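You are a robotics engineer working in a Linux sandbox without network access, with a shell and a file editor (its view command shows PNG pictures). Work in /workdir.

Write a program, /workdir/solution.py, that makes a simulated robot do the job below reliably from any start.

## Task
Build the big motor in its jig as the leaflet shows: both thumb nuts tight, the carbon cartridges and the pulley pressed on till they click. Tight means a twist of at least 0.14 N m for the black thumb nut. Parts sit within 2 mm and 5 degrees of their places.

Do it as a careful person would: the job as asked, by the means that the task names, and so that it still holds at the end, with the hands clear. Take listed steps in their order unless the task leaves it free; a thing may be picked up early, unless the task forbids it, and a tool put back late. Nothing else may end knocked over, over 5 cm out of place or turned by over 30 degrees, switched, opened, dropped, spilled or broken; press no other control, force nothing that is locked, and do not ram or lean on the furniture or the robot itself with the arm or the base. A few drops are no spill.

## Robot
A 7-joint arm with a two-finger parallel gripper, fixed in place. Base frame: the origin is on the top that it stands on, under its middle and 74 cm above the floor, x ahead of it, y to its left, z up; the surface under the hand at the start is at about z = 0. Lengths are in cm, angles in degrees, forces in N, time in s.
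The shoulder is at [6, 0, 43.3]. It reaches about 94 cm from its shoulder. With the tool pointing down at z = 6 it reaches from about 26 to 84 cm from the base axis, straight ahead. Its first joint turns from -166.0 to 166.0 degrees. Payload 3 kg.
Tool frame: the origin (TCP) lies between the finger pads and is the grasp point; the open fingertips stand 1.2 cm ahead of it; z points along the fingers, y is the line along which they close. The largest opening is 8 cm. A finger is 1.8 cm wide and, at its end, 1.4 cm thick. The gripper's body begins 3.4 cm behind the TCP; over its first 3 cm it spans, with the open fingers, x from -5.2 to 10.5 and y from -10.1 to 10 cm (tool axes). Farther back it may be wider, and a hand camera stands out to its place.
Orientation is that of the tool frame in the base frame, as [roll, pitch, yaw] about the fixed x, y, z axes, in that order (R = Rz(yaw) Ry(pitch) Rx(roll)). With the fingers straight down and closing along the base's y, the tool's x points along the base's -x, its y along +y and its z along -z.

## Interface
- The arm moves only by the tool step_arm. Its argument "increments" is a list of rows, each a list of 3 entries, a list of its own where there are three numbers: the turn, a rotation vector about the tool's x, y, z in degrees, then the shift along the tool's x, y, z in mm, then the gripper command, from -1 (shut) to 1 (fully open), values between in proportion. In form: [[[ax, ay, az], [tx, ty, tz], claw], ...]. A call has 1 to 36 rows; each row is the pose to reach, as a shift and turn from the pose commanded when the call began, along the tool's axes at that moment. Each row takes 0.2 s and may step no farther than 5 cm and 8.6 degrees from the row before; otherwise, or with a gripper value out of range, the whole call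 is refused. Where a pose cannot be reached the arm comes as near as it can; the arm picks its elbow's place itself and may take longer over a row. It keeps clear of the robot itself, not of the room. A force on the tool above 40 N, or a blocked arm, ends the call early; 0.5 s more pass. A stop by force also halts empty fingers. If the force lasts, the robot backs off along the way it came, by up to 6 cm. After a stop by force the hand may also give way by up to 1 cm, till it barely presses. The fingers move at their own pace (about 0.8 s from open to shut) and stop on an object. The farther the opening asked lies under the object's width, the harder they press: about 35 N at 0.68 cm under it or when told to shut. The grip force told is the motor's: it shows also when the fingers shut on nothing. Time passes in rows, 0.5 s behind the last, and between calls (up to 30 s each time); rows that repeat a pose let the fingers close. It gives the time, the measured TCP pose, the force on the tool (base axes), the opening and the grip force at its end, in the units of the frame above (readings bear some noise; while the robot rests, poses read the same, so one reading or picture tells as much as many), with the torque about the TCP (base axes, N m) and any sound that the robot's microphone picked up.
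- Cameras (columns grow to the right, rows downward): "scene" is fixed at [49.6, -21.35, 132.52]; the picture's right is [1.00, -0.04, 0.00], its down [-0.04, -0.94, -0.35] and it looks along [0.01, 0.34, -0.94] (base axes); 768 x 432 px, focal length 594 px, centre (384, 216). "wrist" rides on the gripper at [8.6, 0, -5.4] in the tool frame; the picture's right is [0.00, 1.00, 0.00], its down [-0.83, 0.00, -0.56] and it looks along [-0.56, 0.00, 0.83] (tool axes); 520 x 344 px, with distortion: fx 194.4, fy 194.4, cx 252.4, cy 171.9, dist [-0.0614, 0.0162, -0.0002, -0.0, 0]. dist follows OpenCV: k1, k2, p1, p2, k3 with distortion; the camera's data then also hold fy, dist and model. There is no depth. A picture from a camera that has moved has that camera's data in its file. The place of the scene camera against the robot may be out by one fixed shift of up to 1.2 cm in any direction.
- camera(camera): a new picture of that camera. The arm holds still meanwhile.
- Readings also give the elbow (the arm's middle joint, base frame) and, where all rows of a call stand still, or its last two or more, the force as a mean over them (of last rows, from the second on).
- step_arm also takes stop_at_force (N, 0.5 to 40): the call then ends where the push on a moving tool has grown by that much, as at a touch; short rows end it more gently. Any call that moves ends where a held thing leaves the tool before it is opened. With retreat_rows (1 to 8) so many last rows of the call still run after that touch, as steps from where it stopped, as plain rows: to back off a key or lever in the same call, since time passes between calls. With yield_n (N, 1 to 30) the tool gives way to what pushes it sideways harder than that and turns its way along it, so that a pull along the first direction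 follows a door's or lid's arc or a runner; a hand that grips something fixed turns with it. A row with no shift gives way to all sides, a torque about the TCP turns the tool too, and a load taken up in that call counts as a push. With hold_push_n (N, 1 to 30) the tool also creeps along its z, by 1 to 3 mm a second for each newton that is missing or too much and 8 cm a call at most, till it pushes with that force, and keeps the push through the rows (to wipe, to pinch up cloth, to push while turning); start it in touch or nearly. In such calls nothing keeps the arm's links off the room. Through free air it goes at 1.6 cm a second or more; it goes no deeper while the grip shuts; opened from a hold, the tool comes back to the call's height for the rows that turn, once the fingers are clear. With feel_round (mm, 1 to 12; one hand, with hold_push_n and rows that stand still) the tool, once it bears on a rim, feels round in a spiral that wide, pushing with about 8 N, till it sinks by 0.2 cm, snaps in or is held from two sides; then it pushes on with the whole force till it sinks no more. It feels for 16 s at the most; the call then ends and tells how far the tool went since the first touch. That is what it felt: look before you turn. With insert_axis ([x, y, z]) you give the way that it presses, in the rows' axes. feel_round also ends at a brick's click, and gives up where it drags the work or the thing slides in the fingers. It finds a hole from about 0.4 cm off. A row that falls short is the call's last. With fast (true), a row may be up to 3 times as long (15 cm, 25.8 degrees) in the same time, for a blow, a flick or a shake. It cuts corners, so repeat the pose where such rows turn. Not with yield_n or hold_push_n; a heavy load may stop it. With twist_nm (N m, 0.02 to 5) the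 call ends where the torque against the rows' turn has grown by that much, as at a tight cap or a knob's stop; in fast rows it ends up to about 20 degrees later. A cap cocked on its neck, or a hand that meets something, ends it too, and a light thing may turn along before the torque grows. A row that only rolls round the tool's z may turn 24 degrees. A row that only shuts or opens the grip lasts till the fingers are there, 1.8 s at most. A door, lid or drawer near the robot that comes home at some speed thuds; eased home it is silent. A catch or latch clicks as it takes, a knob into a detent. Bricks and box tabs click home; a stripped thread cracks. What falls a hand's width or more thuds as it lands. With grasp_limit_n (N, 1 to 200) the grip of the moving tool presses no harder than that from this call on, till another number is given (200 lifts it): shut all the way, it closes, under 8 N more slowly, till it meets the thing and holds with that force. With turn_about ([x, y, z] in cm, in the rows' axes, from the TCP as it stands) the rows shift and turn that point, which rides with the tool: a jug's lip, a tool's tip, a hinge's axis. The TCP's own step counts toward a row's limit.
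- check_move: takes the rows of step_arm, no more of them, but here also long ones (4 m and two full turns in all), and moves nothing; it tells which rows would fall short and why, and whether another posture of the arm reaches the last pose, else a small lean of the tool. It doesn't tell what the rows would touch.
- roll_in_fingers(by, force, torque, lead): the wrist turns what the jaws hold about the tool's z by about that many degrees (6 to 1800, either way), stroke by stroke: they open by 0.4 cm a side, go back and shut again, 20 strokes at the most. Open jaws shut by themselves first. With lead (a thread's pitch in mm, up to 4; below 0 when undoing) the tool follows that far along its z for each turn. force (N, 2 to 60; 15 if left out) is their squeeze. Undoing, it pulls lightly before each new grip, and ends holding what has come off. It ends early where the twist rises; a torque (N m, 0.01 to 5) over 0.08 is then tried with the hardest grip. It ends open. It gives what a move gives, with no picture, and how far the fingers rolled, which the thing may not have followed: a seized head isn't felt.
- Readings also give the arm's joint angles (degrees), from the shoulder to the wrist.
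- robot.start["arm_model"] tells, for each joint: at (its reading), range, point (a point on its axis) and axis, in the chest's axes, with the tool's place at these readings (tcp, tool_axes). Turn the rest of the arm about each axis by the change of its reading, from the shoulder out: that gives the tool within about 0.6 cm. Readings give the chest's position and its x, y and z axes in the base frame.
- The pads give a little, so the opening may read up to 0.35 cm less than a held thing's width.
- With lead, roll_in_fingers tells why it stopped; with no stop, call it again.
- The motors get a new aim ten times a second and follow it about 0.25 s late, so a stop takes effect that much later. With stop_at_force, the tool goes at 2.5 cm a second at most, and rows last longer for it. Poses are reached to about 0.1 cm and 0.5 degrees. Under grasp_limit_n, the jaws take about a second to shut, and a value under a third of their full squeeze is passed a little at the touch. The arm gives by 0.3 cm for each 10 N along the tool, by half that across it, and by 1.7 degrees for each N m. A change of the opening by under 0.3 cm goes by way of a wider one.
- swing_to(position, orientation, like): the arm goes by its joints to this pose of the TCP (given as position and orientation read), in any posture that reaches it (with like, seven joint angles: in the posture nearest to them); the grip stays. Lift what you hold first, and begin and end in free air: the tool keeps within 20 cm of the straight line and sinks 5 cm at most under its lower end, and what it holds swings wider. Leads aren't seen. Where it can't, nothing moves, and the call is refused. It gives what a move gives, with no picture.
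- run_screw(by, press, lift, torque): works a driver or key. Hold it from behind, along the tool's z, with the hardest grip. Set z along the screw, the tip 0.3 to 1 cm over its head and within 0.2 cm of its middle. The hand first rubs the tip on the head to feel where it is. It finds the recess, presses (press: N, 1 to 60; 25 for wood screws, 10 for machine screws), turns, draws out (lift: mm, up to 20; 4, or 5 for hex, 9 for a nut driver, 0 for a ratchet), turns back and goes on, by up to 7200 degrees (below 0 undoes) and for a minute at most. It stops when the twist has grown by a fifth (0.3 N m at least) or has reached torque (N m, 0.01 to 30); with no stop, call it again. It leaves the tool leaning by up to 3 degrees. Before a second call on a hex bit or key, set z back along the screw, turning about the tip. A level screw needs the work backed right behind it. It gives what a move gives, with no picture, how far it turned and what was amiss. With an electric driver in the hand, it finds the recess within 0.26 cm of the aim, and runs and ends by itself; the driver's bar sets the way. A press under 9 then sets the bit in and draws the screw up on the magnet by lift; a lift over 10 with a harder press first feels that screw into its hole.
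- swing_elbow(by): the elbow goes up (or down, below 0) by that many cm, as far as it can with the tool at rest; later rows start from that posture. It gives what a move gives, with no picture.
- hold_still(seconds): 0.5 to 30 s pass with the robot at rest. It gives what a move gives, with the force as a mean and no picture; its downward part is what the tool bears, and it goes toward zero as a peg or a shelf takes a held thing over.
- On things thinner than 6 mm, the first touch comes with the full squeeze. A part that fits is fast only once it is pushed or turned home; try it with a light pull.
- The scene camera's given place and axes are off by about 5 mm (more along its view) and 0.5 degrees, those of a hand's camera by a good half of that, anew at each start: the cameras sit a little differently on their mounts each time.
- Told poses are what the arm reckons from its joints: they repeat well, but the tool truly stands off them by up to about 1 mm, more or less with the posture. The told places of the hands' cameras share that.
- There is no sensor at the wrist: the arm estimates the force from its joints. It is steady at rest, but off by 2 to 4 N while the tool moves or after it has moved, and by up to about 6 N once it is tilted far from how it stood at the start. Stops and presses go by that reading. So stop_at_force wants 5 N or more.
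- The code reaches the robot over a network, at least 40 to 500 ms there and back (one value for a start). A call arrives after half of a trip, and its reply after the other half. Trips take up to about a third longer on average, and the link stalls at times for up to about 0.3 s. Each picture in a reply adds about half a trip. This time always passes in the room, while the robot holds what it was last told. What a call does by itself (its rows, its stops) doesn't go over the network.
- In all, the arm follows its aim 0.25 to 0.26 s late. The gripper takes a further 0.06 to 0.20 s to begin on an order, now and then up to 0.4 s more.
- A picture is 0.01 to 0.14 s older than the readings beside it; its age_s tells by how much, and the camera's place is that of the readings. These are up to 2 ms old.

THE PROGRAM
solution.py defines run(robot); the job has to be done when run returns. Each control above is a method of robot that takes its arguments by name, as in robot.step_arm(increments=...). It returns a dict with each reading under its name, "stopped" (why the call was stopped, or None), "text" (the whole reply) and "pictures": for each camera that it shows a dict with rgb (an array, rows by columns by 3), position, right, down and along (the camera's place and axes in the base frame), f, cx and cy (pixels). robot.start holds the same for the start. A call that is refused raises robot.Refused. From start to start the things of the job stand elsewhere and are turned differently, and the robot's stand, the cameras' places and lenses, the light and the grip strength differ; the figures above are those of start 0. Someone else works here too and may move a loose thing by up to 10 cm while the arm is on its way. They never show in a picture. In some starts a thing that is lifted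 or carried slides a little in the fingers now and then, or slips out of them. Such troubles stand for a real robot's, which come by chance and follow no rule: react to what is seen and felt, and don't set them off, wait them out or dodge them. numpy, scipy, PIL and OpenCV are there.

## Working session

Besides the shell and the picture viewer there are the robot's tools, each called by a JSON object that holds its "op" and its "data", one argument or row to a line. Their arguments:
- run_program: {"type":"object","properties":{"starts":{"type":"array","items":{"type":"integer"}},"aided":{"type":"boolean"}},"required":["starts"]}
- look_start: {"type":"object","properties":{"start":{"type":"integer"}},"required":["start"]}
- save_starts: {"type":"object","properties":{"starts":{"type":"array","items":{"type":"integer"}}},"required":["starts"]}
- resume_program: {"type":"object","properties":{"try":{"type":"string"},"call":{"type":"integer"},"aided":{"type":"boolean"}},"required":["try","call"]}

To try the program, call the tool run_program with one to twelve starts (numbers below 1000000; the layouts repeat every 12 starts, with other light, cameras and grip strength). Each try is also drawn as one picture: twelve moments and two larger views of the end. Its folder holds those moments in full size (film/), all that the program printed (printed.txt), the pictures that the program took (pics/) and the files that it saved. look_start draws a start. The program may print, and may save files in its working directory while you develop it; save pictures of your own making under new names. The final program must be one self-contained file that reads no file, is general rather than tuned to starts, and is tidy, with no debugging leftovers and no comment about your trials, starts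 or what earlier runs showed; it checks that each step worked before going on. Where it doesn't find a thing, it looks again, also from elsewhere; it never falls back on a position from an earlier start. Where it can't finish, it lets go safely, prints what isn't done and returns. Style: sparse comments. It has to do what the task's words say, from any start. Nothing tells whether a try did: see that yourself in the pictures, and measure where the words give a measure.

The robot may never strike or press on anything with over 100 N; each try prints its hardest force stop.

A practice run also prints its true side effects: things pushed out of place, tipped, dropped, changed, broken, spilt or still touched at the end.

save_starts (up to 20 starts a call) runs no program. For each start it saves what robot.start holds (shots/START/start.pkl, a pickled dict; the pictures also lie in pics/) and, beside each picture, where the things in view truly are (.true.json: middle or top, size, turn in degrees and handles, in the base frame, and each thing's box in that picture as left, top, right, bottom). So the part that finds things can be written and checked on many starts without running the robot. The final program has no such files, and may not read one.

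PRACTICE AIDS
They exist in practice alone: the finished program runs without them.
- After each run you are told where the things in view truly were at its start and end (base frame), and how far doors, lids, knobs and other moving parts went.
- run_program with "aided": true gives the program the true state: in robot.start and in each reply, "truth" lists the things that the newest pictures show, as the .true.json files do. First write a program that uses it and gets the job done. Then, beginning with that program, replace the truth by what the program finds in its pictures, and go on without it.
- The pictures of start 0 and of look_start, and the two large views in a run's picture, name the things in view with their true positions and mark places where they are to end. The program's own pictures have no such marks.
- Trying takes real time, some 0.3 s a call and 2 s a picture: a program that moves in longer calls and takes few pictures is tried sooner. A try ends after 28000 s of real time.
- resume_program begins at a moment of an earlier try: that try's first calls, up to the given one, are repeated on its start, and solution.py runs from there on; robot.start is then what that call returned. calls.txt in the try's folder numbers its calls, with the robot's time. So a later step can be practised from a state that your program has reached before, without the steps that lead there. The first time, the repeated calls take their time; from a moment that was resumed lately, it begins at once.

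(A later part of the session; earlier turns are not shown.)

```bash
cd /workdir; cat src/c_view.py src/d_room.py src/e_arm.py
```

```text
# ---------------------------------------------------------------- pictures and model fitting

class View:
    """A wrist picture. `mount` corrects the told camera pose; `tool` and `width` tell where the hand was."""

    def __init__(self, picture, tool, width, mount):
        axes = np.column_stack([picture[k] for k in ("right", "down", "along")])
        self.told = Pose(picture["position"], Rotation.from_matrix(axes).as_matrix())
        self.tool, self.width, self.mount = tool, width, mount
        self.focal = np.array([picture["f"], picture.get("fy", picture["f"])])
        self.centre = np.array([picture["cx"], picture["cy"]]) - .5
        self.dist = np.array(picture.get("dist", np.zeros(5)), float)
        self.rgb = picture["rgb"].astype(np.float32)
        self.smooth = cv2.GaussianBlur(self.rgb, (0, 0), .6)
        self.size = np.array(self.rgb.shape[1::-1])

    @property
    def camera(self):
        return self.told @ self.mount

    def project(self, P, camera=None):
        Q = (camera or self.camera).local(P)
        x, y = Q[..., 0] / np.maximum(Q[..., 2], .1), Q[..., 1] / np.maximum(Q[..., 2], .1)
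        k1, k2, p1, p2, k3 = self.dist
        r2 = np.minimum(x * x + y * y, 4)
        gain = 1 + r2 * (k1 + r2 * (k2 + r2 * k3))
        return np.stack([x * gain + 2 * p1 * x * y + p2 * (r2 + 2 * x * x),
                         y * gain + 2 * p2 * x * y + p1 * (r2 + 2 * y * y)], -1) * self.focal + self.centre

    def scale(self, point):
        return self.focal[0] / norm(self.camera.p - point)

    def shows(self, P, margin=.25, border=4):
        uv = self.project(P)
        seen = ((uv > border) & (uv < self.size - 1 - border)).all(1) & (self.camera.local(P)[:, 2] > 1)
        Q, eye = self.tool.local(P), self.tool.local(self.camera.p)
        seen &= ~PALM.hides(Q, eye, .3)
        for side in (1, -1):
            shift = Y * self.width / 2
            for piece in FINGER:
                seen &= ~piece.hides(Q * (1, side, 1) - shift, eye * (1, side, 1) - shift, margin)
        return seen


def sample(image, uv):
    flat = np.asarray(uv, np.float32).reshape(-1, 2)
    padded = np.vstack([flat, np.zeros((-len(flat) % 1024, 2), np.float32)]).reshape(-1, 1024, 2)
    if not len(flat):
        return np.zeros(uv.shape[:-1] + image.shape[2:], np.float32)
    out = cv2.remap(image, padded, None, cv2.INTER_LINEAR, borderMode=cv2.BORDER_REPLICATE)
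    return out.reshape((-1,) + image.shape[2:])[:len(flat)].reshape(uv.shape[:-1] + image.shape[2:])


def seen_edges(view, shape, pose, others=(), spacing=2.5, margin=.25):
    """Edge points of a shape that the view shows: in the shape's frame, in pixels, and their normals."""
    eye = view.camera.p
    P, T = shape.edges(pose.local(eye), max(.12, spacing / view.scale(pose(shape.middle))))
    W = pose(P)
    keep = view.shows(W, margin)
    for other in others:
        keep[keep] = ~other.shape.hides(other.pose.local(W[keep]), other.pose.local(eye), .02)
    P, T, W = P[keep], T[keep], W[keep]
    uv = view.project(W)
    along = unit(view.project(pose(P + .02 * T)) - uv)
    return P, uv, along[:, ::-1] * (1, -1)


def find_edges(view, uv, normal, reach):
    """Offset along each normal to the likeliest step in the picture, and how clear that step is."""
    s = np.arange(-reach - 1.5, reach + 1.51, .5)
    line = uv[:, None] + s[:, None] * normal[:, None]
    along = normal[:, None, ::-1] * (1, -1)
    colour = sum(sample(view.smooth, line + k * along) for k in (-.8, 0, .8)) / 3
    step = np.linalg.norm(colour[:, 2:] - colour[:, :-2], axis=2)
    step /= 12 + .25 * colour.mean((1, 2))[:, None]
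    s, left, mid, right = s[2:-2], step[:, :-2], step[:, 1:-1], step[:, 2:]
    merit = np.where((mid >= left) & (mid > right), mid ** .7, 0) * np.exp(-.5 * (s / (.6 * reach)) ** 2)
    k, rows = merit.argmax(1), np.arange(len(uv))
    a, b, c = left[rows, k], mid[rows, k], right[rows, k]
    offset = s[k] + .25 * np.clip((a - c) / np.minimum(a - 2 * b + c, -1e-6), -1, 1)
    return offset, np.where(merit[rows, k] > 0, np.clip((b - .06) / .3, 0, 1), 0)


def nudged(pose, x, pivot, axes=np.eye(3)):
    """The pose after a shift x[:3] and a turn x[3:] about its point `pivot`, both in the given axes."""
    return pose.turned(axes @ x[3:], pose(pivot)).moved(axes @ x[:3])


def leverage(view, W, normal, centre, axes=np.eye(3)):
    """Pixels that each edge point moves across its edge, per cm of shift and per degree of turn about the centre."""
    uv = view.project(W)
    push = np.column_stack([np.sum((view.project(W + .01 * k) - uv) * normal, 1) / .01 for k in np.eye(3)])
    return np.hstack([push @ axes, np.radians(np.cross(W - centre, push) @ axes)])


class Tracing:
    """The edges of a shape in one view, followed while its pose is corrected."""

    def __init__(self, view, shape, pose, others=(), margin=.25):
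        self.view = view
        self.points, _, self.normal = seen_edges(view, shape, pose, others, margin=margin)

    def match(self, pose, reach):
        uv = self.view.project(pose(self.points))
        offset, self.clearness = find_edges(self.view, uv, self.normal, reach)
        self.found = uv + offset[:, None] * self.normal

    def misses(self, pose):
        return np.sum((self.found - self.view.project(pose(self.points))) * self.normal, 1)

    def weights(self, misses, reach):
        return self.clearness / (1 + (misses / max(.45, reach / 3)) ** 2) ** 2


def refine(shape, pose, views, spread, axes=np.eye(3), others=lambda view: (), reaches=(3, 2, 1.5, 1.5), prior=None,
           margin=.25):
    """Fit the shape's edges to the views. `spread` is how far the pose may be off the prior, in cm and degrees."""
    prior, stiffness, traced = prior or pose, np.diag(1 / np.square(spread)), None
    for reach in reaches:
        if traced is None or traced.gap(pose)[0] > .15 or traced.gap(pose)[1] > 3:
            traced, tracings = pose, [Tracing(k, shape, pose, others(k), margin) for k in views]
        for k in tracings:
            k.match(pose, reach)
        J = np.vstack([leverage(k.view, pose(k.points), k.normal, pose(shape.middle), axes) for k in tracings])
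        for _ in range(3):
            misses = [k.misses(pose) for k in tracings]
            weights = np.concatenate([k.weights(m, reach) for k, m in zip(tracings, misses)])
            off = np.r_[(pose(shape.middle) - prior(shape.middle)) @ axes, rotvec(pose.R @ prior.R.T) @ axes]
            x = np.linalg.solve(J.T @ (J * weights[:, None]) + stiffness,
                                J.T @ (weights * np.concatenate(misses)) - stiffness @ off)
            pose = nudged(pose, x, shape.middle, axes)
    return pose


def calibrate(views, jig, mount, others):
    """Find the jig and the camera's true seat on the hand together. `mount` is corrected in place."""
    stiffness = np.diag(1 / np.square([3, 3, .05, .05, .05, 5, .3, .3, .6, .5, .5, .5]))
    for reach in (8, 7, 6, 5, 4, 4, 3, 3, 2, 2, 1.5, 1.5):
        tracings = [Tracing(k, BELL, jig, others(k)) for k in views]
        for k in tracings:
            k.match(jig, reach)
        J = np.vstack([np.hstack([leverage(v, jig(k.points), k.normal, jig.p),
                                  -leverage(v, jig(k.points), k.normal, v.camera.p, v.told.R)])
                       for v, k in zip(views, tracings)])
        for _ in range(4):
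            misses = [k.misses(jig) for k in tracings]
            weights = np.concatenate([k.weights(m, reach) for k, m in zip(tracings, misses)])
            off = np.r_[0, 0, jig.p[2], rotvec(turn_onto(Z, jig.axis))[:2], 0, mount.p, rotvec(mount.R)]
            x = np.linalg.solve(J.T @ (J * weights[:, None]) + stiffness,
                                J.T @ (weights * np.concatenate(misses)) - stiffness @ off)
            jig, moved = nudged(jig, x[:6], Z * 0), nudged(mount, x[6:], Z * 0)
            mount.p, mount.R = moved.p, moved.R
    misses = np.concatenate(misses)
    return at(*jig.p, jig.yaw), float(np.mean(np.abs(misses) < .7))


# ---------------------------------------------------------------- what stands where

class Thing:
    def __init__(self, shape, pose, kind=None):
        self.shape, self.pose, self.kind, self.fitted = shape, pose, kind, False

    @property
    def middle(self):
        return self.pose(self.shape.middle)


class Room:
    def __init__(self):
        self.jig, self.parts, self.fixed, self.held, self.solids = None, [], [], None, [(STAND, Pose())]

    def set_jig(self, jig):
        self.jig = jig
        self.fixed = [Thing(BELL, jig)] + [Thing(shape, jig @ pose) for shape, pose in FIXTURES]
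        self.solids = [(STAND, Pose()), (LEAFLET, jig)]

    def things(self, *without):
        return [k for k in self.fixed + self.parts if k is not self.held and k not in without]

    def floor(self, P, margin=0.):
        """Height of the board or the table under these points."""
        if self.jig is None:
            return np.full(np.shape(P)[:-1], BOARD_TOP)
        inside = BOARD.distance(self.jig.local(P) * (1, 1, 0)) < margin
        return self.jig.p[2] + BOARD_TOP * inside

    def in_the_way(self, eye, point, radius, *without):
        """The things that may hide something of a ball at this point."""
        ray, found = unit(eye - point), []
        for thing in self.things(*without):
            along = max(0., (thing.middle - point) @ ray)
            if norm(thing.middle - point - along * ray) < radius + thing.shape.radius:
                found.append(thing)
        return found


class Obstacles:
    """All that the hand could touch near a place, for quick tests."""
    RIMS = {k: k.rims(.7) for k in (BOARD, STAND, LEAFLET)}

    def __init__(self, room, near, reach=20., without=(), extra=()):
        self.room = room
        clouds = [k.pose(k.shape.cloud) for k in room.things(*without) + list(extra)]
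        clouds += [pose(self.RIMS[solid]) for solid, pose in room.solids]
        edge = room.jig(self.RIMS[BOARD]) if room.jig else np.zeros((0, 3))
        self.cloud, self.edge = (P[np.linalg.norm((P - near)[:, :2], axis=1) < reach] for P in (np.vstack(clouds), edge))

    def ground(self, tool, width):
        corners, Q = tool(np.vstack([finger_corners(width), BODY_CORNERS])), tool.local(self.edge)
        return min((corners[:, 2] - self.room.floor(corners, .1)).min(), finger_distance(Q, width), body_distance(Q))

    def gaps(self, tool, width, sweep=(Z * 0,)):
        """How far the fingers and the hand's body keep off, with the hand shifted by each of `sweep`."""
        sweep = np.array(sweep)[:, None]
        Q = tool.local(self.cloud - sweep).reshape(-1, 3)
        Q = Q[Q[:, 2] < 3]
        tips = finger_distance(Q[(np.abs(Q[:, 0]) < 3) & (Q[:, 2] > -5)], width)
        body = body_distance(Q[Q[:, 2] < -1.4])
        corners = (tool(np.vstack([finger_corners(width), BODY_CORNERS])) + sweep).reshape(-1, 3)
        return tips, min(body, *[solid.distance(pose.local(corners)).min() for solid, pose in self.room.solids])

    def room_for(self, shape, pose):
        Q = pose.local(self.cloud)
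        return shape.distance(Q[np.linalg.norm(Q - shape.middle, axis=1) < shape.radius + 4]).min(initial=4.)


# ---------------------------------------------------------------- the arm

DOWN = np.diag([-1., 1., -1.])
CEILING = 14.8


def pointing(yaw, pitch=0.):
    """Tool axes, fingers down. The camera looks toward `yaw`; a positive pitch raises the camera's side."""
    return rot(Z * yaw) @ DOWN @ rot(Y * pitch)


def floats(v):
    return [float(k) for k in v]


class Trouble(Exception):
    pass


class Kinematics:
    REST = np.array([0., 10., 0., 110., 0., 60., -45.])
    ELBOW = (30., 170.)

    def __init__(self, start):
        model, chest = start["arm_model"], np.array(start["chest position"])
        self.zero, self.range = np.array(model["at"]), np.array(model["range"])
        self.points, self.axes = np.array(model["point"]) + chest, unit(model["axis"])
        self.tool = Pose(model["tcp"] + chest, Rotation.from_euler("xyz", start["orientation"], True).as_matrix())
        self.shoulder, self.solved = self.points[1], {}
        self.longest, self.shortest = (norm(self.forward(np.r_[self.REST[:3], k, self.REST[4:]])[1][5] - self.shoulder)
                                       for k in self.ELBOW)
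        wrist = self.tool.local(self.points[5])
        self.wrist_back, self.wrist_side = -wrist[2], norm(wrist[:2])

    def forward(self, q):
        R, p, points, axes = np.eye(3), np.zeros(3), np.zeros((7, 3)), np.zeros((7, 3))
        for k in range(7):
            points[k], axes[k] = R @ self.points[k] + p, R @ self.axes[k]
            turn = rot(axes[k] * (q[k] - self.zero[k]))
            R, p = turn @ R, points[k] + turn @ (p - points[k])
        return Pose(p, R) @ self.tool, points, axes

    def slack(self, p, axis):
        """How much farther the arm could stretch or fold with the tool at p."""
        arm = p - self.wrist_back * axis - self.shoulder
        along = np.sum(arm * axis, -1)
        span = np.hypot(along, np.sqrt(np.sum(arm * arm, -1) - along ** 2) - self.wrist_side)
        return np.minimum(self.longest - span, span - self.shortest)

    def eased(self, pose):
        """The pose, leant just enough that the arm has slack."""
        side = unit(np.cross(Z, pose.p - self.shoulder)) * (1 if norm(pose.p - self.shoulder) < 60 else -1)
        leant = (pose.turned(side * k) for k in range(0, 50, 2))
        return next((k for k in leant if self.slack(k.p, k.axis) > 0), pose)

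    def polar(self, pose):
        """Azimuth and radius about the shoulder, height, lean, and the twist within the last joint's span."""
        out = pose.p - self.shoulder
        R = rot(Z * -heading(out)) @ pose.R
        lean = turn_onto(-Z, R[:, 2])
        twist = wrap(heading(-(lean.T @ R)[:, 0]) - 45) + 45
        return np.array([heading(out), norm(out[:2]), pose.p[2], *rotvec(lean)[:2], twist])

    def from_polar(self, v):
        turn = rot(Z * v[0])
        return Pose(self.shoulder * (1, 1, 0) + turn @ (v[1], 0, v[2]), turn @ rot((*v[3:5], 0)) @ pointing(v[5]))

    def solve(self, goal, margin=6.):
        key = (*np.round(goal.p), *np.round(goal.R[:, 1:] * 25).flat)
        if key not in self.solved:
            self.solved[key] = self.descend(goal, margin) if self.slack(goal.p, goal.axis) > 0 else None
        return self.solved[key]

    def descend(self, goal, margin):
        azimuth, *_, twist = self.polar(goal)
        q, ease = self.REST + [azimuth, 0, 0, 0, 0, 0, 45 - twist], np.array([1, 1, .5, 1, 1, 1, 1])
        lo, hi = self.range[:, 0] + margin, self.range[:, 1] - margin
        lo[3], hi[3] = self.ELBOW
        for _ in range(30):
            q = np.clip(q, lo, hi)
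            pose, points, axes = self.forward(q)
            error = np.r_[goal.p - pose.p, 20 * np.radians(rotvec(goal.R @ pose.R.T))]
            if norm(error) < .1:
                return q
            J = np.vstack([np.cross(axes, pose.p - points).T, 20 * axes.T]) * ease
            for _ in range(2):
                step = J.T @ np.linalg.solve(J @ J.T + (1 + .5 * norm(error)) * np.eye(6), error)
                J = J * ~(((q <= lo) & (step < 0)) | ((q >= hi) & (step > 0)))
            step = np.degrees(step) * ease
            if np.abs(step).max() < .02:
                break
            q = q + step * min(1, 25 / np.abs(step).max())
        return None


class Arm:
    def __init__(self, robot, room):
        self.robot, self.room, self.kinematics, self.mount = robot, room, Kinematics(robot.start), Pose()
        self.read(robot.start)
        self.aim, self.opening, self.squeeze, self.in_hand = self.tool, self.width, 15., None
        self.lens = self.tool.inv() @ View(robot.start["pictures"]["wrist"], self.tool, self.width, self.mount).told

    def read(self, reply):
        self.reply = reply
        self.tool = Pose(reply["position"], Rotation.from_euler("xyz", reply["orientation"], True).as_matrix())
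        self.width, self.force = reply["grip_width"], np.array(reply["wrist_force"])
        return reply

    def row(self, pose):
        step = self.aim.inv() @ pose
        return [floats(rotvec(step.R)), floats(step.p * 10), float(np.clip(self.opening / 4 - 1, -1, 1))]

    def rows(self, poses, step=4., turn=8.):
        path, last = [], self.aim
        for pose in poses:
            far, round_ = last.gap(pose)
            rolls = far < 1e-3 and angle(last.axis, pose.axis) < .01
            n = max(1, int(np.ceil(max(far / step, round_ / (turn * (2.5 if rolls else 1))) - 1e-6)))
            path += [last.toward(pose, (k + 1) / n) for k in range(n)]
            last = pose
        return path

    def follow(self, poses, step=4., turn=8., hold=0, **options):
        """Go through the poses in rows; tells why the arm stopped short, or None."""
        path = self.rows(poses, step, turn) + [poses[-1]] * hold
        for k in range(0, len(path), 36):
            rows, begin = path[k:k + 36], self.aim
            reply = self.read(self.robot.step_arm(increments=[self.row(p) for p in rows],
                                                  grasp_limit_n=self.squeeze, **options))
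            short = "out of reach" in reply["text"] and "out of reach"
            self.aim, way = rows[-1], rows[-1].p - begin.p
            if "row's line" in reply["text"] and len(poses) == 1 and norm(way) > 1e-3:
                self.aim = begin.toward(rows[-1], (self.tool.p - begin.p) @ way / (way @ way))
            elif reply["stopped"] or short or "commanded pose" in reply["text"] or "hold_push_n" in options:
                self.aim = self.tool
            if reply["stopped"] or short:
                return reply["stopped"] or short
        return None

    def go(self, pose, **options):
        return self.follow([pose], **options)

    def shift(self, by, **options):
        return self.go(self.aim.moved(by), **options)

    def fingers(self, opening, squeeze=None):
        self.opening, self.squeeze = opening, squeeze or self.squeeze
        self.go(self.aim, hold=0 if opening else 2)

    def look(self):
        picture = self.robot.camera(camera="wrist")["pictures"]["wrist"]
        return View(picture, self.tool, self.width, self.mount)

    def overhead(self, pose, ceiling=CEILING):
        """The pose, raised until the hand and what it holds are above everything."""
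        corners = [finger_corners(8), BODY_CORNERS] + ([self.in_hand(self.room.held.shape.hull)] if self.room.held else [])
        raised = pose
        for _ in range(2):
            rise = max(0., ceiling - raised(np.vstack(corners))[:, 2].min())
            raised = self.kinematics.eased(Pose(raised.p + Z * rise, pose.R))
        return raised

    def shaft(self, low, high):
        """The way straight up between two poses, without them."""
        shares = np.arange(2, high.p[2] - low.p[2] - 1, 2) / max(high.p[2] - low.p[2], 1)
        path = [self.kinematics.eased(Pose(low.p + k * (high.p - low.p), low.R)) for k in shares]
        return path if low.gap(high)[1] > .1 else []

    def arch(self, begin, end):
        a, b = self.kinematics.polar(begin), self.kinematics.polar(end)
        sweep = np.radians(abs(b[0] - a[0])) * max(a[1], b[1])
        length, turn = np.hypot(sweep, norm(b[1:3] - a[1:3])), abs(b[0] - a[0] + b[5] - a[5]) + norm(b[3:5] - a[3:5])
        n = int(max(length / 4, turn / 7.5)) + 1
        bulge = min(max(0., 32 - (a[1] + b[1]) / 2), sweep / 2)
        return [self.kinematics.from_polar(a + s * (b - a) + np.eye(6)[1] * bulge * 4 * s * (1 - s))
                for s in np.arange(1, n + 1) / n]

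    def leeway(self, path):
        middle = np.mean([k.p for k in path], 0)
        obstacles = Obstacles(self.room, middle, 20 + max(norm(k.p - middle) for k in path))
        width, held = max(self.width, self.opening), self.room.held
        gaps = [min(obstacles.ground(k, width), *obstacles.gaps(k, width)) for k in path]
        if held:
            poses = [k @ self.in_hand for k in path]
            corners = [k(held.shape.hull) for k in poses]
            gaps = np.min([gaps, [obstacles.room_for(held.shape, k) for k in poses],
                           [(k[:, 2] - self.room.floor(k, 1)).min() for k in corners]], 0)
        return np.array(gaps)

    def route(self, goal):
        direct = [self.kinematics.eased(k) for k in self.arch(self.aim, goal)]
        if self.aim.gap(goal)[0] < 15 and self.leeway(self.rows(direct, 1, 4)).min() > 1.8:
            return direct
        for ceiling in (CEILING, CEILING + 6, CEILING + 14):
            begin, end = self.overhead(self.aim, ceiling), self.overhead(goal, ceiling)
            above = [self.overhead(k, ceiling) for k in self.arch(begin, end)]
            if self.leeway(above).min() > 1:
                break
        return (self.shaft(self.aim, begin) + [begin] * (begin.gap(self.aim)[0] > .05) + above
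                + self.shaft(goal, end)[::-1] + [goal] * (end.gap(goal)[0] > 0))

    def travel(self, goal, hold=1):
        stop = self.follow(self.route(goal), step=4.8, turn=8.4, hold=hold)
        if stop or self.tool.gap(goal)[0] > .7 or self.tool.gap(goal)[1] > 3:
            raise Trouble(f"the arm didn't get there ({stop or 'fell short'})")
        self.resync(.5)

    def resync(self, share=1.):
        """Rows count from the commanded pose, which isn't told: in free air it is near the measured one."""
        self.aim = self.aim.toward(self.tool, share)

    def vantage(self, target, distance, yaw, pitch):
        """A free and reachable pose, as near to the wish as can be, from which the camera sees the target."""
        obstacles = Obstacles(self.room, target, 45)
        changes = itertools.product((0, 20, -20, 45, -45, 70, -70, 100, -100, 140, -140, 180), (0, 12, -15, -30, -45, -60),
                                    (0, 3, 6, 10))
        for turn, tip, back in sorted(changes, key=lambda k: abs(k[0]) / 25 + abs(k[1]) / 12 + k[2] / 3):
            R = pointing(yaw + turn, pitch + tip)
            pose = Pose(target - R @ (self.lens.p + (distance + back) * self.lens.axis), R)
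            if (self.kinematics.slack(pose.p, pose.axis) > 1 and obstacles.ground(pose, 8) > 2
                    and min(obstacles.gaps(pose, 8, Z * np.arange(0, 10, 2)[:, None])) > 1.5
                    and not STAND.hides(target[None], pose(self.lens.p), .5)[0]
                    and self.kinematics.solve(pose) is not None and self.reaches(pose)):
                return pose
        return None

    def reaches(self, pose):
        path = self.arch(self.aim, self.overhead(pose))
        rows = path[::-1][::max(4, len(path) // 8)][::-1] + [pose]
        return "fall short" not in self.robot.check_move(increments=[self.row(k) for k in rows])["text"]
```

```bash
cd /workdir; cat src/f_plan.py dev/devhead.py dev/e7.py dev/mk.sh dev/lib.py dev/fake.py; head -c 1200 dev/truth.py
```

```text
# ---------------------------------------------------------------- choosing grasps

class Grasp:
    """`pose` is the tool in the part's frame; `overlap` is the length of the line of contact."""

    def __init__(self, pose, hold, overlap):
        self.pose, self.hold, self.overlap = pose, hold, overlap
        self.cost = hold.cost + 3 * max(0., 1.1 - overlap) + .3 * (1.8 - min(overlap, 1.8))


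@functools.cache
def grasps(kind):
    found = []
    for hold in kind.holds:
        length, along, line = norm(hold.b - hold.a), unit(hold.b - hold.a), spaced(hold.a, hold.b, .04)
        depths = [k for k in (-.4, -.3, -.2, -.1, .05, .2, .35, .5, .7, 1., 1.4, 1.9, 2.5, 3.2) if k <= length / 2 + .01]
        for closing, pitch in itertools.product([hold.closing, -hold.closing][:1 + bool(kind.turns)], range(0, 360, 6)):
            axis = rot(closing * pitch) @ -along
            R = np.column_stack([np.cross(closing, axis), closing, axis])
            for s in depths + [length - k for k in depths]:
                pose = Pose(hold.a + s * along - .5 * axis, R)
                Q = pose.local(line)
                overlap = length * np.mean((np.abs(Q[:, 0]) < .85) & (Q[:, 2] > -.55) & (Q[:, 2] < 1.2))
                if overlap > (.27 if pitch % 180 == 0 else .45):
                    found.append(Grasp(pose, hold, overlap))
    return found


class Stance:
    """A part's pose with the hand on it: how wide the fingers open and which way the hand comes and goes."""

    def __init__(self, pose, grasp, opening, way, cost):
        self.pose, self.grasp, self.opening, self.way, self.cost = pose, grasp, opening, way, cost

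    @property
    def tool(self):
        return self.pose @ self.grasp.pose


class Site:
    """The ways in which the hand could be on a part that stands in one of these poses."""
    SWEEP = np.array([.5, 1.1, 1.8, 2.7, 3.8, 5., 6.5, 8.5])[:, None]

    def __init__(self, arm, thing, poses, lean=66., twists=(-105, 195), plays=(1., .6), upward=False):
        self.arm, self.thing, self.poses = arm, thing, poses
        self.lean, self.twists, self.plays, self.upward = lean, twists, plays, upward
        self.obstacles = Obstacles(arm.room, poses[0](thing.shape.middle), without=[thing])

    def bounds(self, choices):
        """A quick lower bound on the cost of each grasp in each pose."""
        kinematics = self.arm.kinematics
        R = np.einsum("sij,gjk->gsik", [k.R for k in self.poses], [g.pose.R for g in choices])
        p = np.stack([k([g.pose.p for g in choices]) for k in self.poses], 1)
        lean, out = np.degrees(np.arccos(np.clip(-R[..., 2, 2], -1, 1))), p - kinematics.shoulder
        twist = wrap(np.degrees(np.arctan2(R[..., 1, 1], R[..., 0, 1]) - np.arctan2(out[..., 1], out[..., 0])) - 135) + 45
        slack = np.minimum(kinematics.slack(p, R[..., 2]), kinematics.slack(p + 4 * Z, R[..., 2]))
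        fine = ((lean <= self.lean) & (np.abs(R[..., 2, 1]) < .45) & (slack > .1)
                & (twist > self.twists[0]) & (twist < self.twists[1]))
        corners = p[fine][:, None] + np.einsum("nij,cj->nci", R[fine], np.vstack([finger_corners(2), BODY_CORNERS[:48]]))
        fine[fine] = (corners[..., 2] - self.arm.room.floor(corners, -1.5)).min(1) > .1
        cost = lean / 25 + (lean / 30) ** 2 + 8 * R[..., 2, 1] ** 2 + ((twist - 45) / 170) ** 2 + .4 * (1.5 - slack).clip(0)
        return np.where(fine, cost, np.inf)

    def rate(self, pose, grasp, base):
        tool, best = pose @ grasp.pose, None
        own = grasp.pose.local(self.thing.shape.cloud)
        for extra, play in enumerate(self.plays):
            opening = min(8., grasp.hold.width + play)
            ground = self.obstacles.ground(tool, opening)
            tips, body = self.obstacles.gaps(tool, opening)
            if ground < .12 or body < .2 or body_distance(own) < .2:
                return None
            if tips < .07:
                continue
            for way in [Z] if self.upward or tool.axis[2] < -.97 else [Z, -tool.axis]:
                Q = (own - (self.SWEEP * way @ tool.R)[:, None]).reshape(-1, 3)
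                swept = self.obstacles.gaps(tool, opening, self.SWEEP * way)
                near, bulk = min(tips, swept[0]), min(body, swept[1], body_distance(Q))
                cost = (base + .5 * extra + .3 * (way is not Z) + 4 * max(0., .5 - near) + 2.5 * max(0., 1 - bulk)
                        + 4 * max(0., .25 - ground))
                if near > .07 and bulk > .2 and finger_distance(Q, opening) > .1 and (not best or cost < best.cost):
                    best = Stance(pose, grasp, opening, way, cost)
            if best and best.cost < base + .5:
                break
        return best

    def best(self, grasp, bounds, limit):
        best = None
        for k in np.argsort(bounds):
            if bounds[k] >= limit:
                break
            stance = self.rate(self.poses[k], grasp, bounds[k])
            if stance and stance.cost < limit and self.arm.kinematics.solve(stance.tool) is not None:
                best, limit = stance, stance.cost - .2
        return best


def choose(here, there, limit=25.):
    """The best grasp that works at both sites, as a pair of stances."""
    choices = grasps(here.thing.kind)
    first, second = here.bounds(choices), there.bounds(choices)
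    least, best = np.array([g.cost for g in choices]) + first.min(1) + second.min(1), None
    for k in np.argsort(least):
        if least[k] >= limit:
            break
        grasp = choices[k]
        end = there.best(grasp, second[k], limit - grasp.cost - first[k].min())
        begin = end and here.best(grasp, first[k], limit - grasp.cost - end.cost)
        if begin:
            best, limit = (begin, end), .85 * (grasp.cost + begin.cost + end.cost) - .2
    return best


import pickle, time, traceback
SHOTS = []
def keep(v, tag='', **kw):
    c = v.told
    SHOTS.append(dict(rgb=v.rgb.astype(np.uint8), position=c.p, right=c.R[:, 0], down=c.R[:, 1], along=c.R[:, 2], f=v.focal[0], fy=v.focal[1],
                      cx=v.centre[0] + .5, cy=v.centre[1] + .5, dist=v.dist, p=v.tool.p, R=v.tool.R, w=v.width, tag=tag, mount=(v.mount.p, v.mount.R), **kw))
    return v
def dump():
    pickle.dump(SHOTS, open('shots.pkl', 'wb'))
NAMES = {'ball bearing': BEARING, 'blue pole piece': BLUE_POLE, 'red pole piece': RED_POLE, 'armature': ARMATURE, 'brass spacer': SPACER,
         'steel motor housing': HOUSING, 'motor end plate': PLATE, 'black thumb nut': NUT, 'carbon cartridge': CARTRIDGE,
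         'white impeller': IMPELLER, 'brass pulley': PULLEY}
def true_thing(t):
    k = NAMES[t['name']]
    R = rot(Z * t['yaw']) @ rot((X if k.turns == 1 else Y) * t['tilt']) @ rot(Z * 180 * (k is BLUE_POLE))
    return Thing(k.shape, Pose(np.array(t['centre']) - R @ k.shape.middle, R), k)
def true_room(room, L):
    x, y, w = TRUE_JIG[L]
    room.set_jig(at(x, y, 0, w))
    room.parts = [true_thing(t) for t in TRUE_LAYOUT[L] if t['name'] in NAMES]
def which(robot):
    T = robot.start['truth']
    return max(range(12), key=lambda L: sum(any(u['name'] == t['name'] and norm(np.subtract(u['centre'], t['centre'])) < .5 for u in TRUE_LAYOUT[L]) for t in T))
import os
def note(*a):
    print(*[np.round(k,2) if isinstance(k,(float,np.ndarray,np.floating)) else k for k in a],file=open('log.txt','a'))
STEPS=[(BEARING,at(z=2.9),3.3,.2),(BLUE_POLE,at(z=2.9,yaw=180),3.3,0),(RED_POLE,at(z=2.9),3.3,0),(ARMATURE,at(z=2.05),5.,0),(SPACER,at(z=7.8),12.97,0),(HOUSING,at(z=2.4),7.8,.7),(PLATE,at(z=8.4),10.6,0),(BEARING,at(z=9.4),12.97,0),
 (NUT,at(-3.3,0,9.4),10.6,0),(NUT,at(3.3,0,9.4),10.6,0),(CARTRIDGE,at(0,2.04,7.8),9.4,0),(CARTRIDGE,at(0,-2.04,7.8),9.4,0),(IMPELLER,at(z=10.1),12.97,0),(PULLEY,at(z=11.9),12.97,0)]
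class B:
    def __init__(s,robot):
        s.robot=robot; s.room=Room(); s.arm=Arm(robot,s.room)
    def save(s,name):
        pickle.dump(dict(mount=(s.arm.mount.p,s.arm.mount.R),jig=(s.room.jig.p,s.room.jig.R),aim=(s.arm.aim.p,s.arm.aim.R),opening=s.arm.opening,
            parts=[(t.kind.name,t.pose.p,t.pose.R,t.fitted) for t in s.room.parts]),open(name+'.pkl','wb'))
    def others(s,t): return lambda v: s.room.in_the_way(v.camera.p,t.middle,t.shape.radius,t)
    def see(s,p,d,yaw,pitch,tag):
        g=s.arm.vantage(p,d,yaw,pitch); s.arm.travel(g); return keep(s.arm.look(),tag)
    def setup(s):
        room,a=s.room,s.arm; true_room(room,which(s.robot)); J=room.jig; az=a.kinematics.polar(J)[0]
        V=[s.see(J([0,0,4]),d,az+yaw,pitch,'bell') for yaw,pitch,d in ((150,25,18),(100,0,15),(50,30,20),(0,5,17),(-50,25,17),(-90,0,15))]
        jig,q=calibrate(V,J,a.mount,s.others(room.fixed[0])); room.set_jig(jig); note('jig',jig.p-J.p,q,a.mount.p)
        for t in room.parts:
            t.pose=t.pose.moved(jig.p-J.p); t.pose.p[2]+=(PEG_SHOULDER+jig.p[2] if t.kind is BEARING else room.floor(t.middle,.3))-t.pose(t.shape.hull)[:,2].min()
    def pick(s,t,st):
        a,room=s.arm,s.room; t.pose=st.pose; yaw=heading(st.tool.R[:,1])-90
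        a.opening=8; v1=s.see(t.middle,16,yaw+(60 if a.kinematics.polar(st.tool)[5]<45 else -60),20,t.kind.name+' far')
        a.opening=min(8,st.opening+1.5)
        rise=max(2.5,t.pose(t.shape.hull)[:,2].max()-st.tool.p[2]+2.)
        a.travel(st.tool.moved(st.way*rise/st.way[2])); v2=keep(a.look(),t.kind.name+' hover')
        p=refine(t.shape,t.pose,[v1,v2],[.5,.5,.04,.2,.2,4],others=s.others(t),reaches=(4,3,2,1.5,1.5))
        p2=refine(t.shape,p,[v2],[.07,.07,.02,.1,.1,1],others=s.others(t),reaches=(2,1.5,1.5))
        note(' pick',p.p-t.pose.p,p2.p-p.p,'ov',st.grasp.overlap,'lean',angle(st.tool.axis,-Z))
        t.pose=st.pose=p2; a.opening=st.opening
        a.go(st.tool.moved(st.way*rise/st.way[2]),hold=2); r=a.go(st.tool,step=.5,stop_at_force=8,hold=1); e0=a.tool.p-st.tool.p
        a.fingers(0,t.kind.squeeze); a.go(a.aim,hold=1); note(' grip',r and r[:30],e0,a.tool.p-st.tool.p,a.width,a.reply['gripper_force'],a.force)
        room.held=t; a.in_hand=a.tool.inv()@t.pose
        a.shift(st.way*rise/st.way[2],step=1.5); 
        a.go(a.overhead(a.aim),hold=1); s.inhand(keep(a.look(),t.kind.name+' up'))
    def inhand(s,v):
        a,t=s.arm,s.room.held; p0=a.tool@a.in_hand
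        p=refine(t.shape,p0,[v],[.1,.04,.06,.6,2,1],axes=a.tool.R,reaches=(4,3,2,1.5,1.5),margin=.12,others=lambda v:s.room.in_the_way(v.camera.p,p0(t.shape.middle),t.shape.radius))
        note(' inhand',(p(t.shape.middle)-p0(t.shape.middle))@a.tool.R,rotvec(p.R@p0.R.T)@a.tool.R,a.width); a.in_hand=a.tool.inv()@p
        SHOTS[-1]['fit']=[(t.kind.name,p.p,p.R)]
    def anchor(s,v):
        room=s.room; J=room.jig; t=room.held
        g=Group([(BELL,Pose())]+[(k.shape,J.inv()@k.pose) for k in room.parts if k.fitted],np.array([0,0,6.]))
        oth=[Thing(t.shape,s.arm.tool@s.arm.in_hand),room.fixed[1]] if t else [room.fixed[1]]
        p=refine(g,J,[v],[.08,.08,.04,.05,.05,.3],others=lambda v:oth,reaches=(2.5,2,1.5))
        note(' anchor',(p.p-J.p)@s.arm.tool.R,p.yaw-J.yaw); SHOTS[-1]['jig']=(p.p,p.R); return p
    def align(s,step):
        kind,seat,entry,short=step; a,room=s.arm,s.room
        t=min([k for k in room.parts if k.kind is kind and not k.fitted],key=lambda k:norm(k.pose.p-room.jig.p)); goal=room.jig@seat
        note(kind.name,'t',a.reply['t'],'calls',s.robot.n)
        st,en=choose(Site(a,t,kind.stances(t.pose)),Site(a,t,kind.stances(goal.moved(Z*short),flips=False),plays=(.7,),upward=True,lean=66 if kind is not NUT else 1))
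        s.pick(t,st)
        local=room.jig.inv()@en.pose.moved(-Z*short); up=entry-seat.p[2]
        tool=lambda J,z:(J@local).moved(Z*z)@a.in_hand.inv()
        a.travel(tool(room.jig,up+.8)); v=keep(a.look(),kind.name+' over'); s.inhand(v); J=s.anchor(v)
        if kind in (SPACER,):
            arm_=[k for k in room.parts if k.kind is ARMATURE][0]; p0=J@room.jig.inv()@arm_.pose
            p=refine(arm_.shape,p0,[v],[.08,.08,.03,1,1,.1],others=lambda v:[Thing(t.shape,a.tool@a.in_hand)]+room.things(arm_)[:1]); d=(p(Z*10.9)-p0(Z*10.9))*[1,1,0]; note(' shaft',d); J=J.moved(d)
        a.go(tool(J,up+.25),step=.5,hold=1); note(' servo',a.tool.p-a.aim.p,rotvec(a.tool.R@a.aim.R.T))
        return t,en,(lambda z:tool(J,z)),J,local
    def state(s,tag,r,J):
        a=s.arm; p=J.inv()@a.tool@a.in_hand; note(' ',tag,r and r[:40],'at',p.p,'aimz',(J.inv()@a.aim@a.in_hand).p[2],'F',a.force,'T',np.array(a.reply['ft_torque']),[k for k in a.reply['text'].split('\n') if 'sound' in k or 'click' in k]); return p.p[2]
    def release(s,t,en,seat):
        a,room=s.arm,s.room; a.fingers(en.opening); a.go(a.aim,hold=1); room.held=None; t.fitted=True; t.pose=room.jig@seat
        a.shift(Z*2.5,step=1); a.opening=5; a.go(a.overhead(a.aim),hold=1); v=keep(a.look(),t.kind.name+' done'); s.truth(t)
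    def truth(s,t):
        r=s.arm.read(s.robot.hold_still(seconds=.5))
        for u in r.get('truth',[]):
            if NAMES.get(u['name']) is t.kind and norm((u['centre']-s.room.jig.p)[:2])<5: note('  TRUE',u['centre'],u['yaw'],u['tilt'],u['foot_top_z'])
class Count:
    def __init__(s,r): s.r=r; s.n=0; s.start=r.start; s.Refused=r.Refused
    def __getattr__(s,k):
        def f(**kw): s.n+=1; return getattr(s.r,k)(**kw)
        return f
def run(robot):
    try: go(Count(robot))
    except Exception: traceback.print_exc()
    finally: dump()
def press(b,t,en,seat,force=15):
    a,room=b.arm,b.room; top=(room.jig@seat)(Z*t.shape.height)
    a.fingers(en.opening); room.held=None; a.shift(Z*1.,step=.5); a.fingers(1.05)
    g=Pose(top+Z*1.2,a.aim.R); r=a.go(g.moved(-Z*.5),step=.15,stop_at_force=force); note('  press',r and r[:30],a.tool.p-g.p,a.force); a.shift(Z*.8,step=.5); a.resync()
def go(robot):
    b=B(robot); b.setup(); a=b.arm
    for i,step in enumerate(STEPS[:8]):
        b.save(f'state{i}')
        t,en,tool,J,local=b.align(step)
        if a.width<.3: note('LOST'); b.room.held=None; t.fitted=True; t.pose=b.room.jig@step[1]; a.go(a.overhead(a.aim)); continue
        if step[0] in (RED_POLE,BLUE_POLE):
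            for d in (Y,X):
                out=[]
                for k in (0,-.05,-.1,-.15,.05,.1,.15) if d is Y else (-.1,-.2,.1,.2):
                    off=(J@local).R@d*k
                    a.follow([tool(.65).moved(off),tool(.65).moved(off),tool(.15).moved(off)],step=.25,hold=1); p=(J@local).inv()@a.tool@a.in_hand
                    out.append(f"{k}:({p.p[0]:.2f},{p.p[1]:.2f},{p.p[2]:.2f})"); a.go(tool(.65).moved(off),step=.5)
                note('  probe',*out)
            a.go(tool(1.2),hold=1); b.inhand(keep(a.look(),'again'))
        r=a.go(tool(step[3]-.3*(step[3]==0)),step=.2,stop_at_force=7); z=b.state('down',r,J)
        for rad,ang in [(r,k) for r in (.07,.14,.21) for k in (0,120,240)]:
            if z<step[1].p[2]+step[3]+.2 or step[0] is BEARING and z<step[1].p[2]+.45: break
            if rad==.07 and ang==0: c=tool(z-step[1].p[2]-.2); z0=z
            a.follow([c.moved(rot(Z*(ang+k))@X*rad) for k in (0,40,80,120)]); z=b.state(f'rub{rad},{ang}',None,J)
            if z<z0-.13:
                a.resync(); r=a.shift(Z*(step[1].p[2]+step[3]-z-.3),step=.2,stop_at_force=7); z=b.state('down',r,J); break
        if step[0] is BEARING: press(b,t,en,step[1])
        b.release(t,en,step[1])
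    b.save('state8'); note('end',robot.n)
#!/bin/bash
cd /workdir; cat src/*.py dev/devhead.py dev/truth.py "$@" > solution.py; python3 -m py_compile solution.py && date
import glob,pickle,sys,os
for f in sorted(glob.glob('/workdir/src/*.py')):
    exec(compile(open(f).read(),f,'exec'))
sys.path.insert(0,'/workdir/dev')
from mont import mont
def load(run,mount=None):
    S=pickle.load(open(f'/workdir/runs/{run}/shots.pkl','rb')); mount=mount or Pose()
    V=[]
    for s in S:
        v=View(s,Pose(s['p'],s['R']),s['w'],mount); v.tag=s.get('tag'); v.raw=s; V.append(v)
    return V
def overlay(v,items,half=None,sc=4,centre=None,flip=True,margin=.25,others=()):
    uvs=[seen_edges(v,sh,po,others,spacing=2.5,margin=margin)[1] for sh,po in items]
    c=v.project(items[0][1](items[0][0].middle)) if centre is None else np.array(centre)
    if half is None: half=int(items[0][0].radius*v.scale(items[0][1](items[0][0].middle))*1.2+5)
    o=np.round(c-half).astype(int)
    im=cv2.warpAffine(v.rgb,np.array([[1/sc,0,o[0]],[0,1/sc,o[1]]],float),(int(2*half*sc),)*2,flags=cv2.INTER_CUBIC|cv2.WARP_INVERSE_MAP).clip(0,255)
    im=(255*(im/255)**.75).astype(np.uint8)
    for uv,col in zip(uvs,[(0,255,0),(0,255,255),(255,0,255),(255,255,0)]*9):
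        for p in uv: cv2.circle(im,tuple(np.round((p-o)*sc*16).astype(int).tolist()),16,col,-1,cv2.LINE_AA,4)
    return np.ascontiguousarray(im[::-1,::-1]) if flip else im
def rzmap(views,pose,rs,zs,a0=0,a1=360,n=72):
    ring=arc(1,a0,a1,n); out=np.zeros((len(zs),len(rs)))
    for v in views:
        P=np.zeros((len(zs),len(rs),n,3)); P[...,:2]=rs[None,:,None,None]*ring; P[...,2]=zs[:,None,None]
        uv=v.project(pose(P)); t=unit(v.project(pose(P+.01*lifted(ring[:,::-1]*(-1,1),0)))-uv); nn=t[...,::-1]*(1,-1)
        a,b=sample(v.rgb,uv+.5*nn),sample(v.rgb,uv-.5*nn)
        out+=np.sqrt(np.linalg.norm(a-b,axis=-1)/(12+.25*(a+b).mean(-1)/2)).mean(-1)
    return out/len(views)
def peaks(M,rs,zs,k=10):
    from scipy.ndimage import maximum_filter
    m=(M==maximum_filter(M,7)); idx=np.argwhere(m); idx=idx[np.argsort(-M[m])][:k]
    return [(round(rs[j],2),round(zs[i],2),round(M[i,j],2)) for i,j in idx]
for f in ('devhead','truth'): exec(compile(open(f'/workdir/dev/{f}.py').read(),f,'exec'))
def dataset(s):
    c=pickle.load(open('/workdir/dev/cal.pkl','rb'))[s]; mount=Pose(*c[:2]); jig=Pose(*c[2:]); V=load(f'009_start{s}',mount)
    room=Room(); true_room(room,s%12); d=jig.p-room.jig.p; room.set_jig(jig)
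    for t in room.parts: t.pose=t.pose.moved(d)
    return V,room
def close_views(V,t):
    return [v for v in V if v.tag==t.kind.name and angle(v.camera.axis,t.middle-v.camera.p)<8]
KINDS={k.name:k for k in KIT}
def shots(run):
    S=pickle.load(open(f'/workdir/runs/{run}/shots.pkl','rb')); V=[]
    for s in S:
        v=View(s,Pose(s['p'],s['R']),s['w'],Pose(*s['mount'])); v.tag=s.get('tag'); v.raw=s; V.append(v)
    return V
def show(v,half=70,sc=3.5,dz=2.,draw=True):
    items=[(KINDS[n].shape,Pose(p,R)) for n,p,R in v.raw.get('fit',[])]+([(BELL,Pose(*v.raw['jig']))] if 'jig' in v.raw else [])
    im=overlay(v,items if draw and items else [(BELL,at(0,0,-900))],half=half,sc=sc,centre=v.project(v.tool(Z*dz)),margin=.12)
    cv2.putText(im,v.tag,(3,14),0,.5,(255,255,0),1); return im
"""kinematic stand-in, to catch slips in the code before a real run"""
import pickle,sys,numpy as np,json
from scipy.spatial.transform import Rotation as Ro
class Fake:
    class Refused(Exception): pass
    def __init__(s,n):
        s.start=pickle.load(open(f'/workdir/shots/{n}/start.pkl','rb'))
        s.start['truth']=json.load(open(f'/workdir/shots/{n}/pics/000_scene.true.json'))['things']
        s.p=np.array(s.start['position']); s.R=Ro.from_euler('xyz',s.start['orientation'],True).as_matrix(); s.t=0; s.w=8;s.calls=0
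        c=s.start['pictures']['wrist']; s.c={k:s.R.T@(np.array(c[k])-(s.p if k=='position' else 0)) for k in ('position','right','down','along')}
    def step_arm(s,increments,**k):
        assert len(increments)<=36
        la,lt=np.zeros(3),np.zeros(3)
        for a,t,g in increments:
            d=np.degrees((Ro.from_rotvec(la,True).inv()*Ro.from_rotvec(a,True)).as_rotvec())
            assert np.linalg.norm(np.subtract(t,lt))<=50 and (np.linalg.norm(d)<=8.6 or np.linalg.norm(d[:2])<.1 and abs(d[2])<=24); la,lt=a,t
        s.p=s.p+s.R@t/10; s.R=s.R@Ro.from_rotvec(a,True).as_matrix(); s.t+=.2*len(increments)+.7; s.w=4*(g+1); s.calls+=1
        return dict(s.start,position=s.p,orientation=Ro.from_matrix(s.R).as_euler('xyz',True),t=s.t,grip_width=s.w,text='')
    def hold_still(s,seconds): return s.step_arm([[[0,0,0],[0,0,0],s.w/4-1]])
    def check_move(s,increments): return dict(text='ok')
    def camera(s,camera):
        c=dict(s.start['pictures'][camera]); c.update({k:s.R@v+(s.p if k=='position' else 0) for k,v in s.c.items()}); return dict(pictures={camera:c})
if __name__=='__main__':
    import os; sys.path.insert(0,'/workdir'); os.chdir('/tmp'); import solution
    for n in eval(sys.argv[1]): solution.run(Fake(n))

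TRUE_JIG={0: (46, 25.5, 0), 10: (46, 25.5, 0), 1: (46, 20.5, 0), 2: (51, 15.5, 0), 11: (51, 15.5, 0), 3: (51, 20.5, 0), 4: (51, 20.5, 0), 5: (51, 25.5, 0), 6: (51, 25.5, 0), 7: (51, 25.5, 0), 8: (47, -11, -45), 9: (47, -11, -45)}
TRUE_LAYOUT={0: [{'name': 'red pole piece', 'centre': [25.6, 30.2, 3.9], 'yaw': -120.0, 'tilt': 0}, {'name': 'blue pole piece', 'centre': [48.7, 18.0, 3.9], 'yaw': -174.0, 'tilt': 0}, {'name': 'ball bearing', 'centre': [33.5, 21.0, 3.0], 'yaw': 0.0, 'tilt': 0}, {'name': 'ball bearing', 'centre': [58.5, 21.0, 3.0], 'yaw': 0.0, 'tilt': 0}, {'name': 'armature', 'centre': [42.2, 44.2, 7.3], 'yaw': -89.0, 'tilt': 0}, {'name': 'steel motor housing', 'centre': [21.6, 40.0, 4.8], 'yaw': 43.0, 'tilt': 0}, {'name': 'brass spacer', 'centre': [25.6, 18.0, 2.6], 'yaw': -11.0, 'tilt': 0}, {'name': 'motor end plate', 'centre': [33.2, 37.3, 2.5], 'yaw': 56.0, 'tilt': 0}, {'name': 'white impeller', 'centre': [64.4, 45.8, 2.7], 'yaw': -91.0, 'tilt': 0}, {'name': 'black thumb nut', 'centre': [68.0, 15.2, 1.0], 'yaw': -94.0, 'tilt': 90}, {'name': 'black thumb nut', 'centre': [56.6, 45.6, 2.5], 'yaw': -115.0, 'tilt': 0}, {'name': 'carbon cartridge', 'centre': [56.4, 28.0, 3.3
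```

```bash
cd /workdir; ls pics runs; ls runs/011_start*/ | head -60; python3 dev/lay.py 2>&1 | head -70
```

```text
pics:
l5.png
l8.png
m0.png
m1.png
m2.png
v.png
v1.png

runs:
002_start4
004_start4
005_start4
006_start1
006_start4
006_start5
007_start4
007_start5
008_start4
009_start36
009_start37
009_start38
009_start39
009_start40
009_start41
009_start42
009_start43
009_start44
009_start45
009_start46
009_start47
010_start43
010_start46
011_start38
011_start43
011_start46
runs/011_start38/:
calls.txt
film
film.png
log.txt
pics
printed.txt
shots.pkl
solution.py
state0.pkl
state1.pkl
state2.pkl
state3.pkl
state4.pkl
state5.pkl
state6.pkl
state7.pkl
state8.pkl

runs/011_start43/:
calls.txt
film
film.png
log.txt
pics
printed.txt
shots.pkl
solution.py
state0.pkl
state1.pkl
state2.pkl
state3.pkl
state4.pkl
state5.pkl
state6.pkl
state7.pkl
state8.pkl

runs/011_start46/:
calls.txt
film
film.png
log.txt
pics
printed.txt
shots.pkl
solution.py
state0.pkl
state1.pkl
state2.pkl
state3.pkl
state4.pkl
state5.pkl
state6.pkl
L 0 [46, 25.5, 6.2] 0 16
   armat(-4,19|z1.8 r57) nut(22,-10|z-0.4 r64 TILT90 [2.1, 2.1, 1.4]) nut(11,20|z1.8 r68) blue(3,-8|z1.8 r46) pulle(38,-6|z0.0 r81) space(-20,-8|z1.8 r27) cartr(10,2|z1.8 r58) cartr(21,16|z1.8 r73) plate(-13,12|z1.8 r46) red(-20,5|z1.8 r36) housi(-24,14|z1.8 r43) impel(18,20|z1.8 r74)
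L 1 [46, 20.5, 6.2] 0 17
   armat(-18,13|z1.8 r40) nut(10,20|z1.8 r65) nut(34,4|z1.8 r77) blue(-36,2|z1.8 r23) pulle(28,16|z1.8 r77) space(-8,5|z1.8 r41) cartr(-5,7|z1.8 r45) cartr(10,2|z1.8 r54) leafl(-3,36|z0.0 r68) plate(3,13|z1.8 r55) red(1,-14|z0.0 r42 TILT90 [3.7, 1.3, 4.2]) housi(-12,-12|z0.0 r30) impel(11,-12|z0.0 r52)
L 2 [51, 15.5, 6.2] 0 16
   armat(12,-11|z0.0 r57) nut(-9,-12|z0.0 r36) nut(36,-1|z1.8 r82) blue(-31,13|z1.8 r32) pulle(-4,-11|z0.0 r41) space(-0,-12|z0.0 r45) cartr(-3,-6|z1.8 r43) cartr(7,-6|z1.8 r53) leafl(-6,36|z0.0 r64) plate(9,13|z1.8 r61) red(-8,10|z1.8 r45) housi(-21,-4|z1.8 r27) impel(24,-1|z1.8 r70)
L 3 [51, 20.5, 6.2] 0 18
   armat(-34,10|z1.8 r33) nut(21,-2|z1.8 r69) nut(34,-7|z1.8 r80) blue(-18,10|z1.8 r40) pulle(-0,-13|z0.0 r45) space(-28,-11|z0.0 r20) cartr(-1,-5|z1.8 r47) cartr(29,2|z1.8 r78) leafl(-9,34|z0.0 r66) plate(28,17|z1.8 r82) red(-13,-13|z0.0 r33) red(-13,-13|z0.0 r33) housi(-10,14|z1.8 r49) impel(36,3|z1.8 r84)
L 4 [51, 20.5, 6.2] 0 17
   armat(-13,10|z1.8 r44) nut(-4,9|z1.8 r51) nut(27,-13|z0.0 r73 TILT180 [2.1, 2.1, 1.4]) blue(-26,10|z1.8 r36) pulle(30,12|z1.8 r82) space(-6,14|z1.8 r52) cartr(1,13|z1.8 r57) cartr(25,15|z1.8 r78) leafl(-6,35|z0.0 r68) plate(13,13|z1.8 r67) red(-19,-1|z1.8 r32) housi(-18,-12|z0.0 r28) impel(4,-11|z0.0 r50)
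L 5 [51, 25.5, 6.2] 0 16
   armat(-24,-9|z1.8 r27) nut(6,14|z1.8 r64) nut(5,9|z1.8 r61) blue(-8,14|z1.8 r54) pulle(5,-9|z1.8 r53) space(1,-6|z1.8 r50) cartr(-2,19|z1.8 r62) cartr(-4,12|z1.8 r56) plate(22,5|z1.8 r74) red(-28,0|z1.8 r31) housi(-29,12|z1.8 r40) impel(36,-5|z1.8 r83)
L 6 [51, 25.5, 6.2] 0 17
   armat(-12,-12|z0.0 r36) nut(1,8|z1.8 r57) nut(31,-10|z0.0 r77) blue(-29,-14|z-0.4 r20 TILT90 [3.7, 1.3, 4.2]) pulle(7,10|z1.8 r63) space(-34,10|z1.8 r37) cartr(3,14|z1.8 r62) cartr(15,6|z1.8 r68) leafl(-6,35|z0.0 r72) plate(-11,10|z1.8 r49) red(14,-10|z0.0 r60) housi(6,-14|z-0.5 r52 TILT90 [5.3, 5.3, 6.0]) impel(23,20|z1.8 r82)
L 7 [51, 25.5, 6.2] 0 17
   armat(-27,-1|z1.8 r30) nut(23,-0|z1.8 r72) nut(14,16|z1.8 r72) blue(-19,-12|z0.0 r30) pulle(6,-13|z0.0 r53) space(-10,14|z1.8 r53) cartr(9,-1|z1.8 r59) cartr(30,11|z1.8 r83) leafl(-7,35|z0.0 r72) plate(22,14|z1.8 r77) red(-33,3|z1.8 r31) housi(-4,14|z1.8 r56) impel(23,-14|z0.0 r69)
L 8 [47, -11, 6.2] -45 16
   armat(-34,10|z1.8 r31) nut(30,-9|z1.8 r68) nut(9,22|z1.8 r63) blue(5,-7|z1.8 r44) pulle(38,6|z0.0 r80) space(-26,-0|z1.8 r23) cartr(13,12|z1.8 r59) cartr(31,10|z1.8 r75) plate(7,9|z1.8 r53) red(-15,-9|z-0.2 r24 TILT90 [3.7, 1.3, 4.2]) housi(-19,11|z1.8 r37) impel(-1,8|z1.8 r47)
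L 9 [47, -11, 6.2] -45 17
   armat(-21,11|z1.8 r36) nut(35,5|z1.8 r76) nut(24,-14|z0.0 r61) blue(-10,4|z1.8 r37) pulle(30,16|z1.8 r77) space(-34,10|z1.8 r31) cartr(8,3|z1.8 r51) cartr(16,-1|z1.8 r57) leafl(-7,35|z0.0 r63) plate(27,5|z1.8 r69 TILT8 [8.6, 5.4, 1.4]) red(-28,-0|z1.8 r22) housi(-1,12|z1.8 r48) impel(1,-8|z1.8 r40)
L 10 [46, 25.5, 6.2] 0 16
   armat(-10,14|z1.8 r50) nut(15,-8|z1.8 r58) nut(38,-3|z0.0 r82) blue(-20,4|z1.8 r35) pulle(21,-10|z0.0 r63) space(-9,2|z1.8 r42) cartr(-4,18|z1.8 r56) cartr(34,-5|z1.8 r77) plate(26,9|z1.8 r75) red(-20,11|z1.8 r42) housi(3,17|z1.8 r61) impel(0,6|z1.8 r51)
L 11 [51, 15.5, 6.2] 0 16
   armat(-18,-15|z-1.6 r27 TILT77 [4.5, 4.5, 10.9]) nut(8,-1|z1.8 r55) nut(-5,-11|z0.0 r40) blue(-13,13|z1.8 r43) pulle(12,-11|z0.0 r57) space(-32,10|z1.8 r29) cartr(-7,-3|z1.8 r40) cartr(27,8|z1.8 r76) leafl(-10,35|z0.0 r61) plate(5,18|z1.8 r61) red(-22,-4|z1.8 r26) housi(-24,7|z1.8 r30) impel(36,3|z1.8 r83)
```

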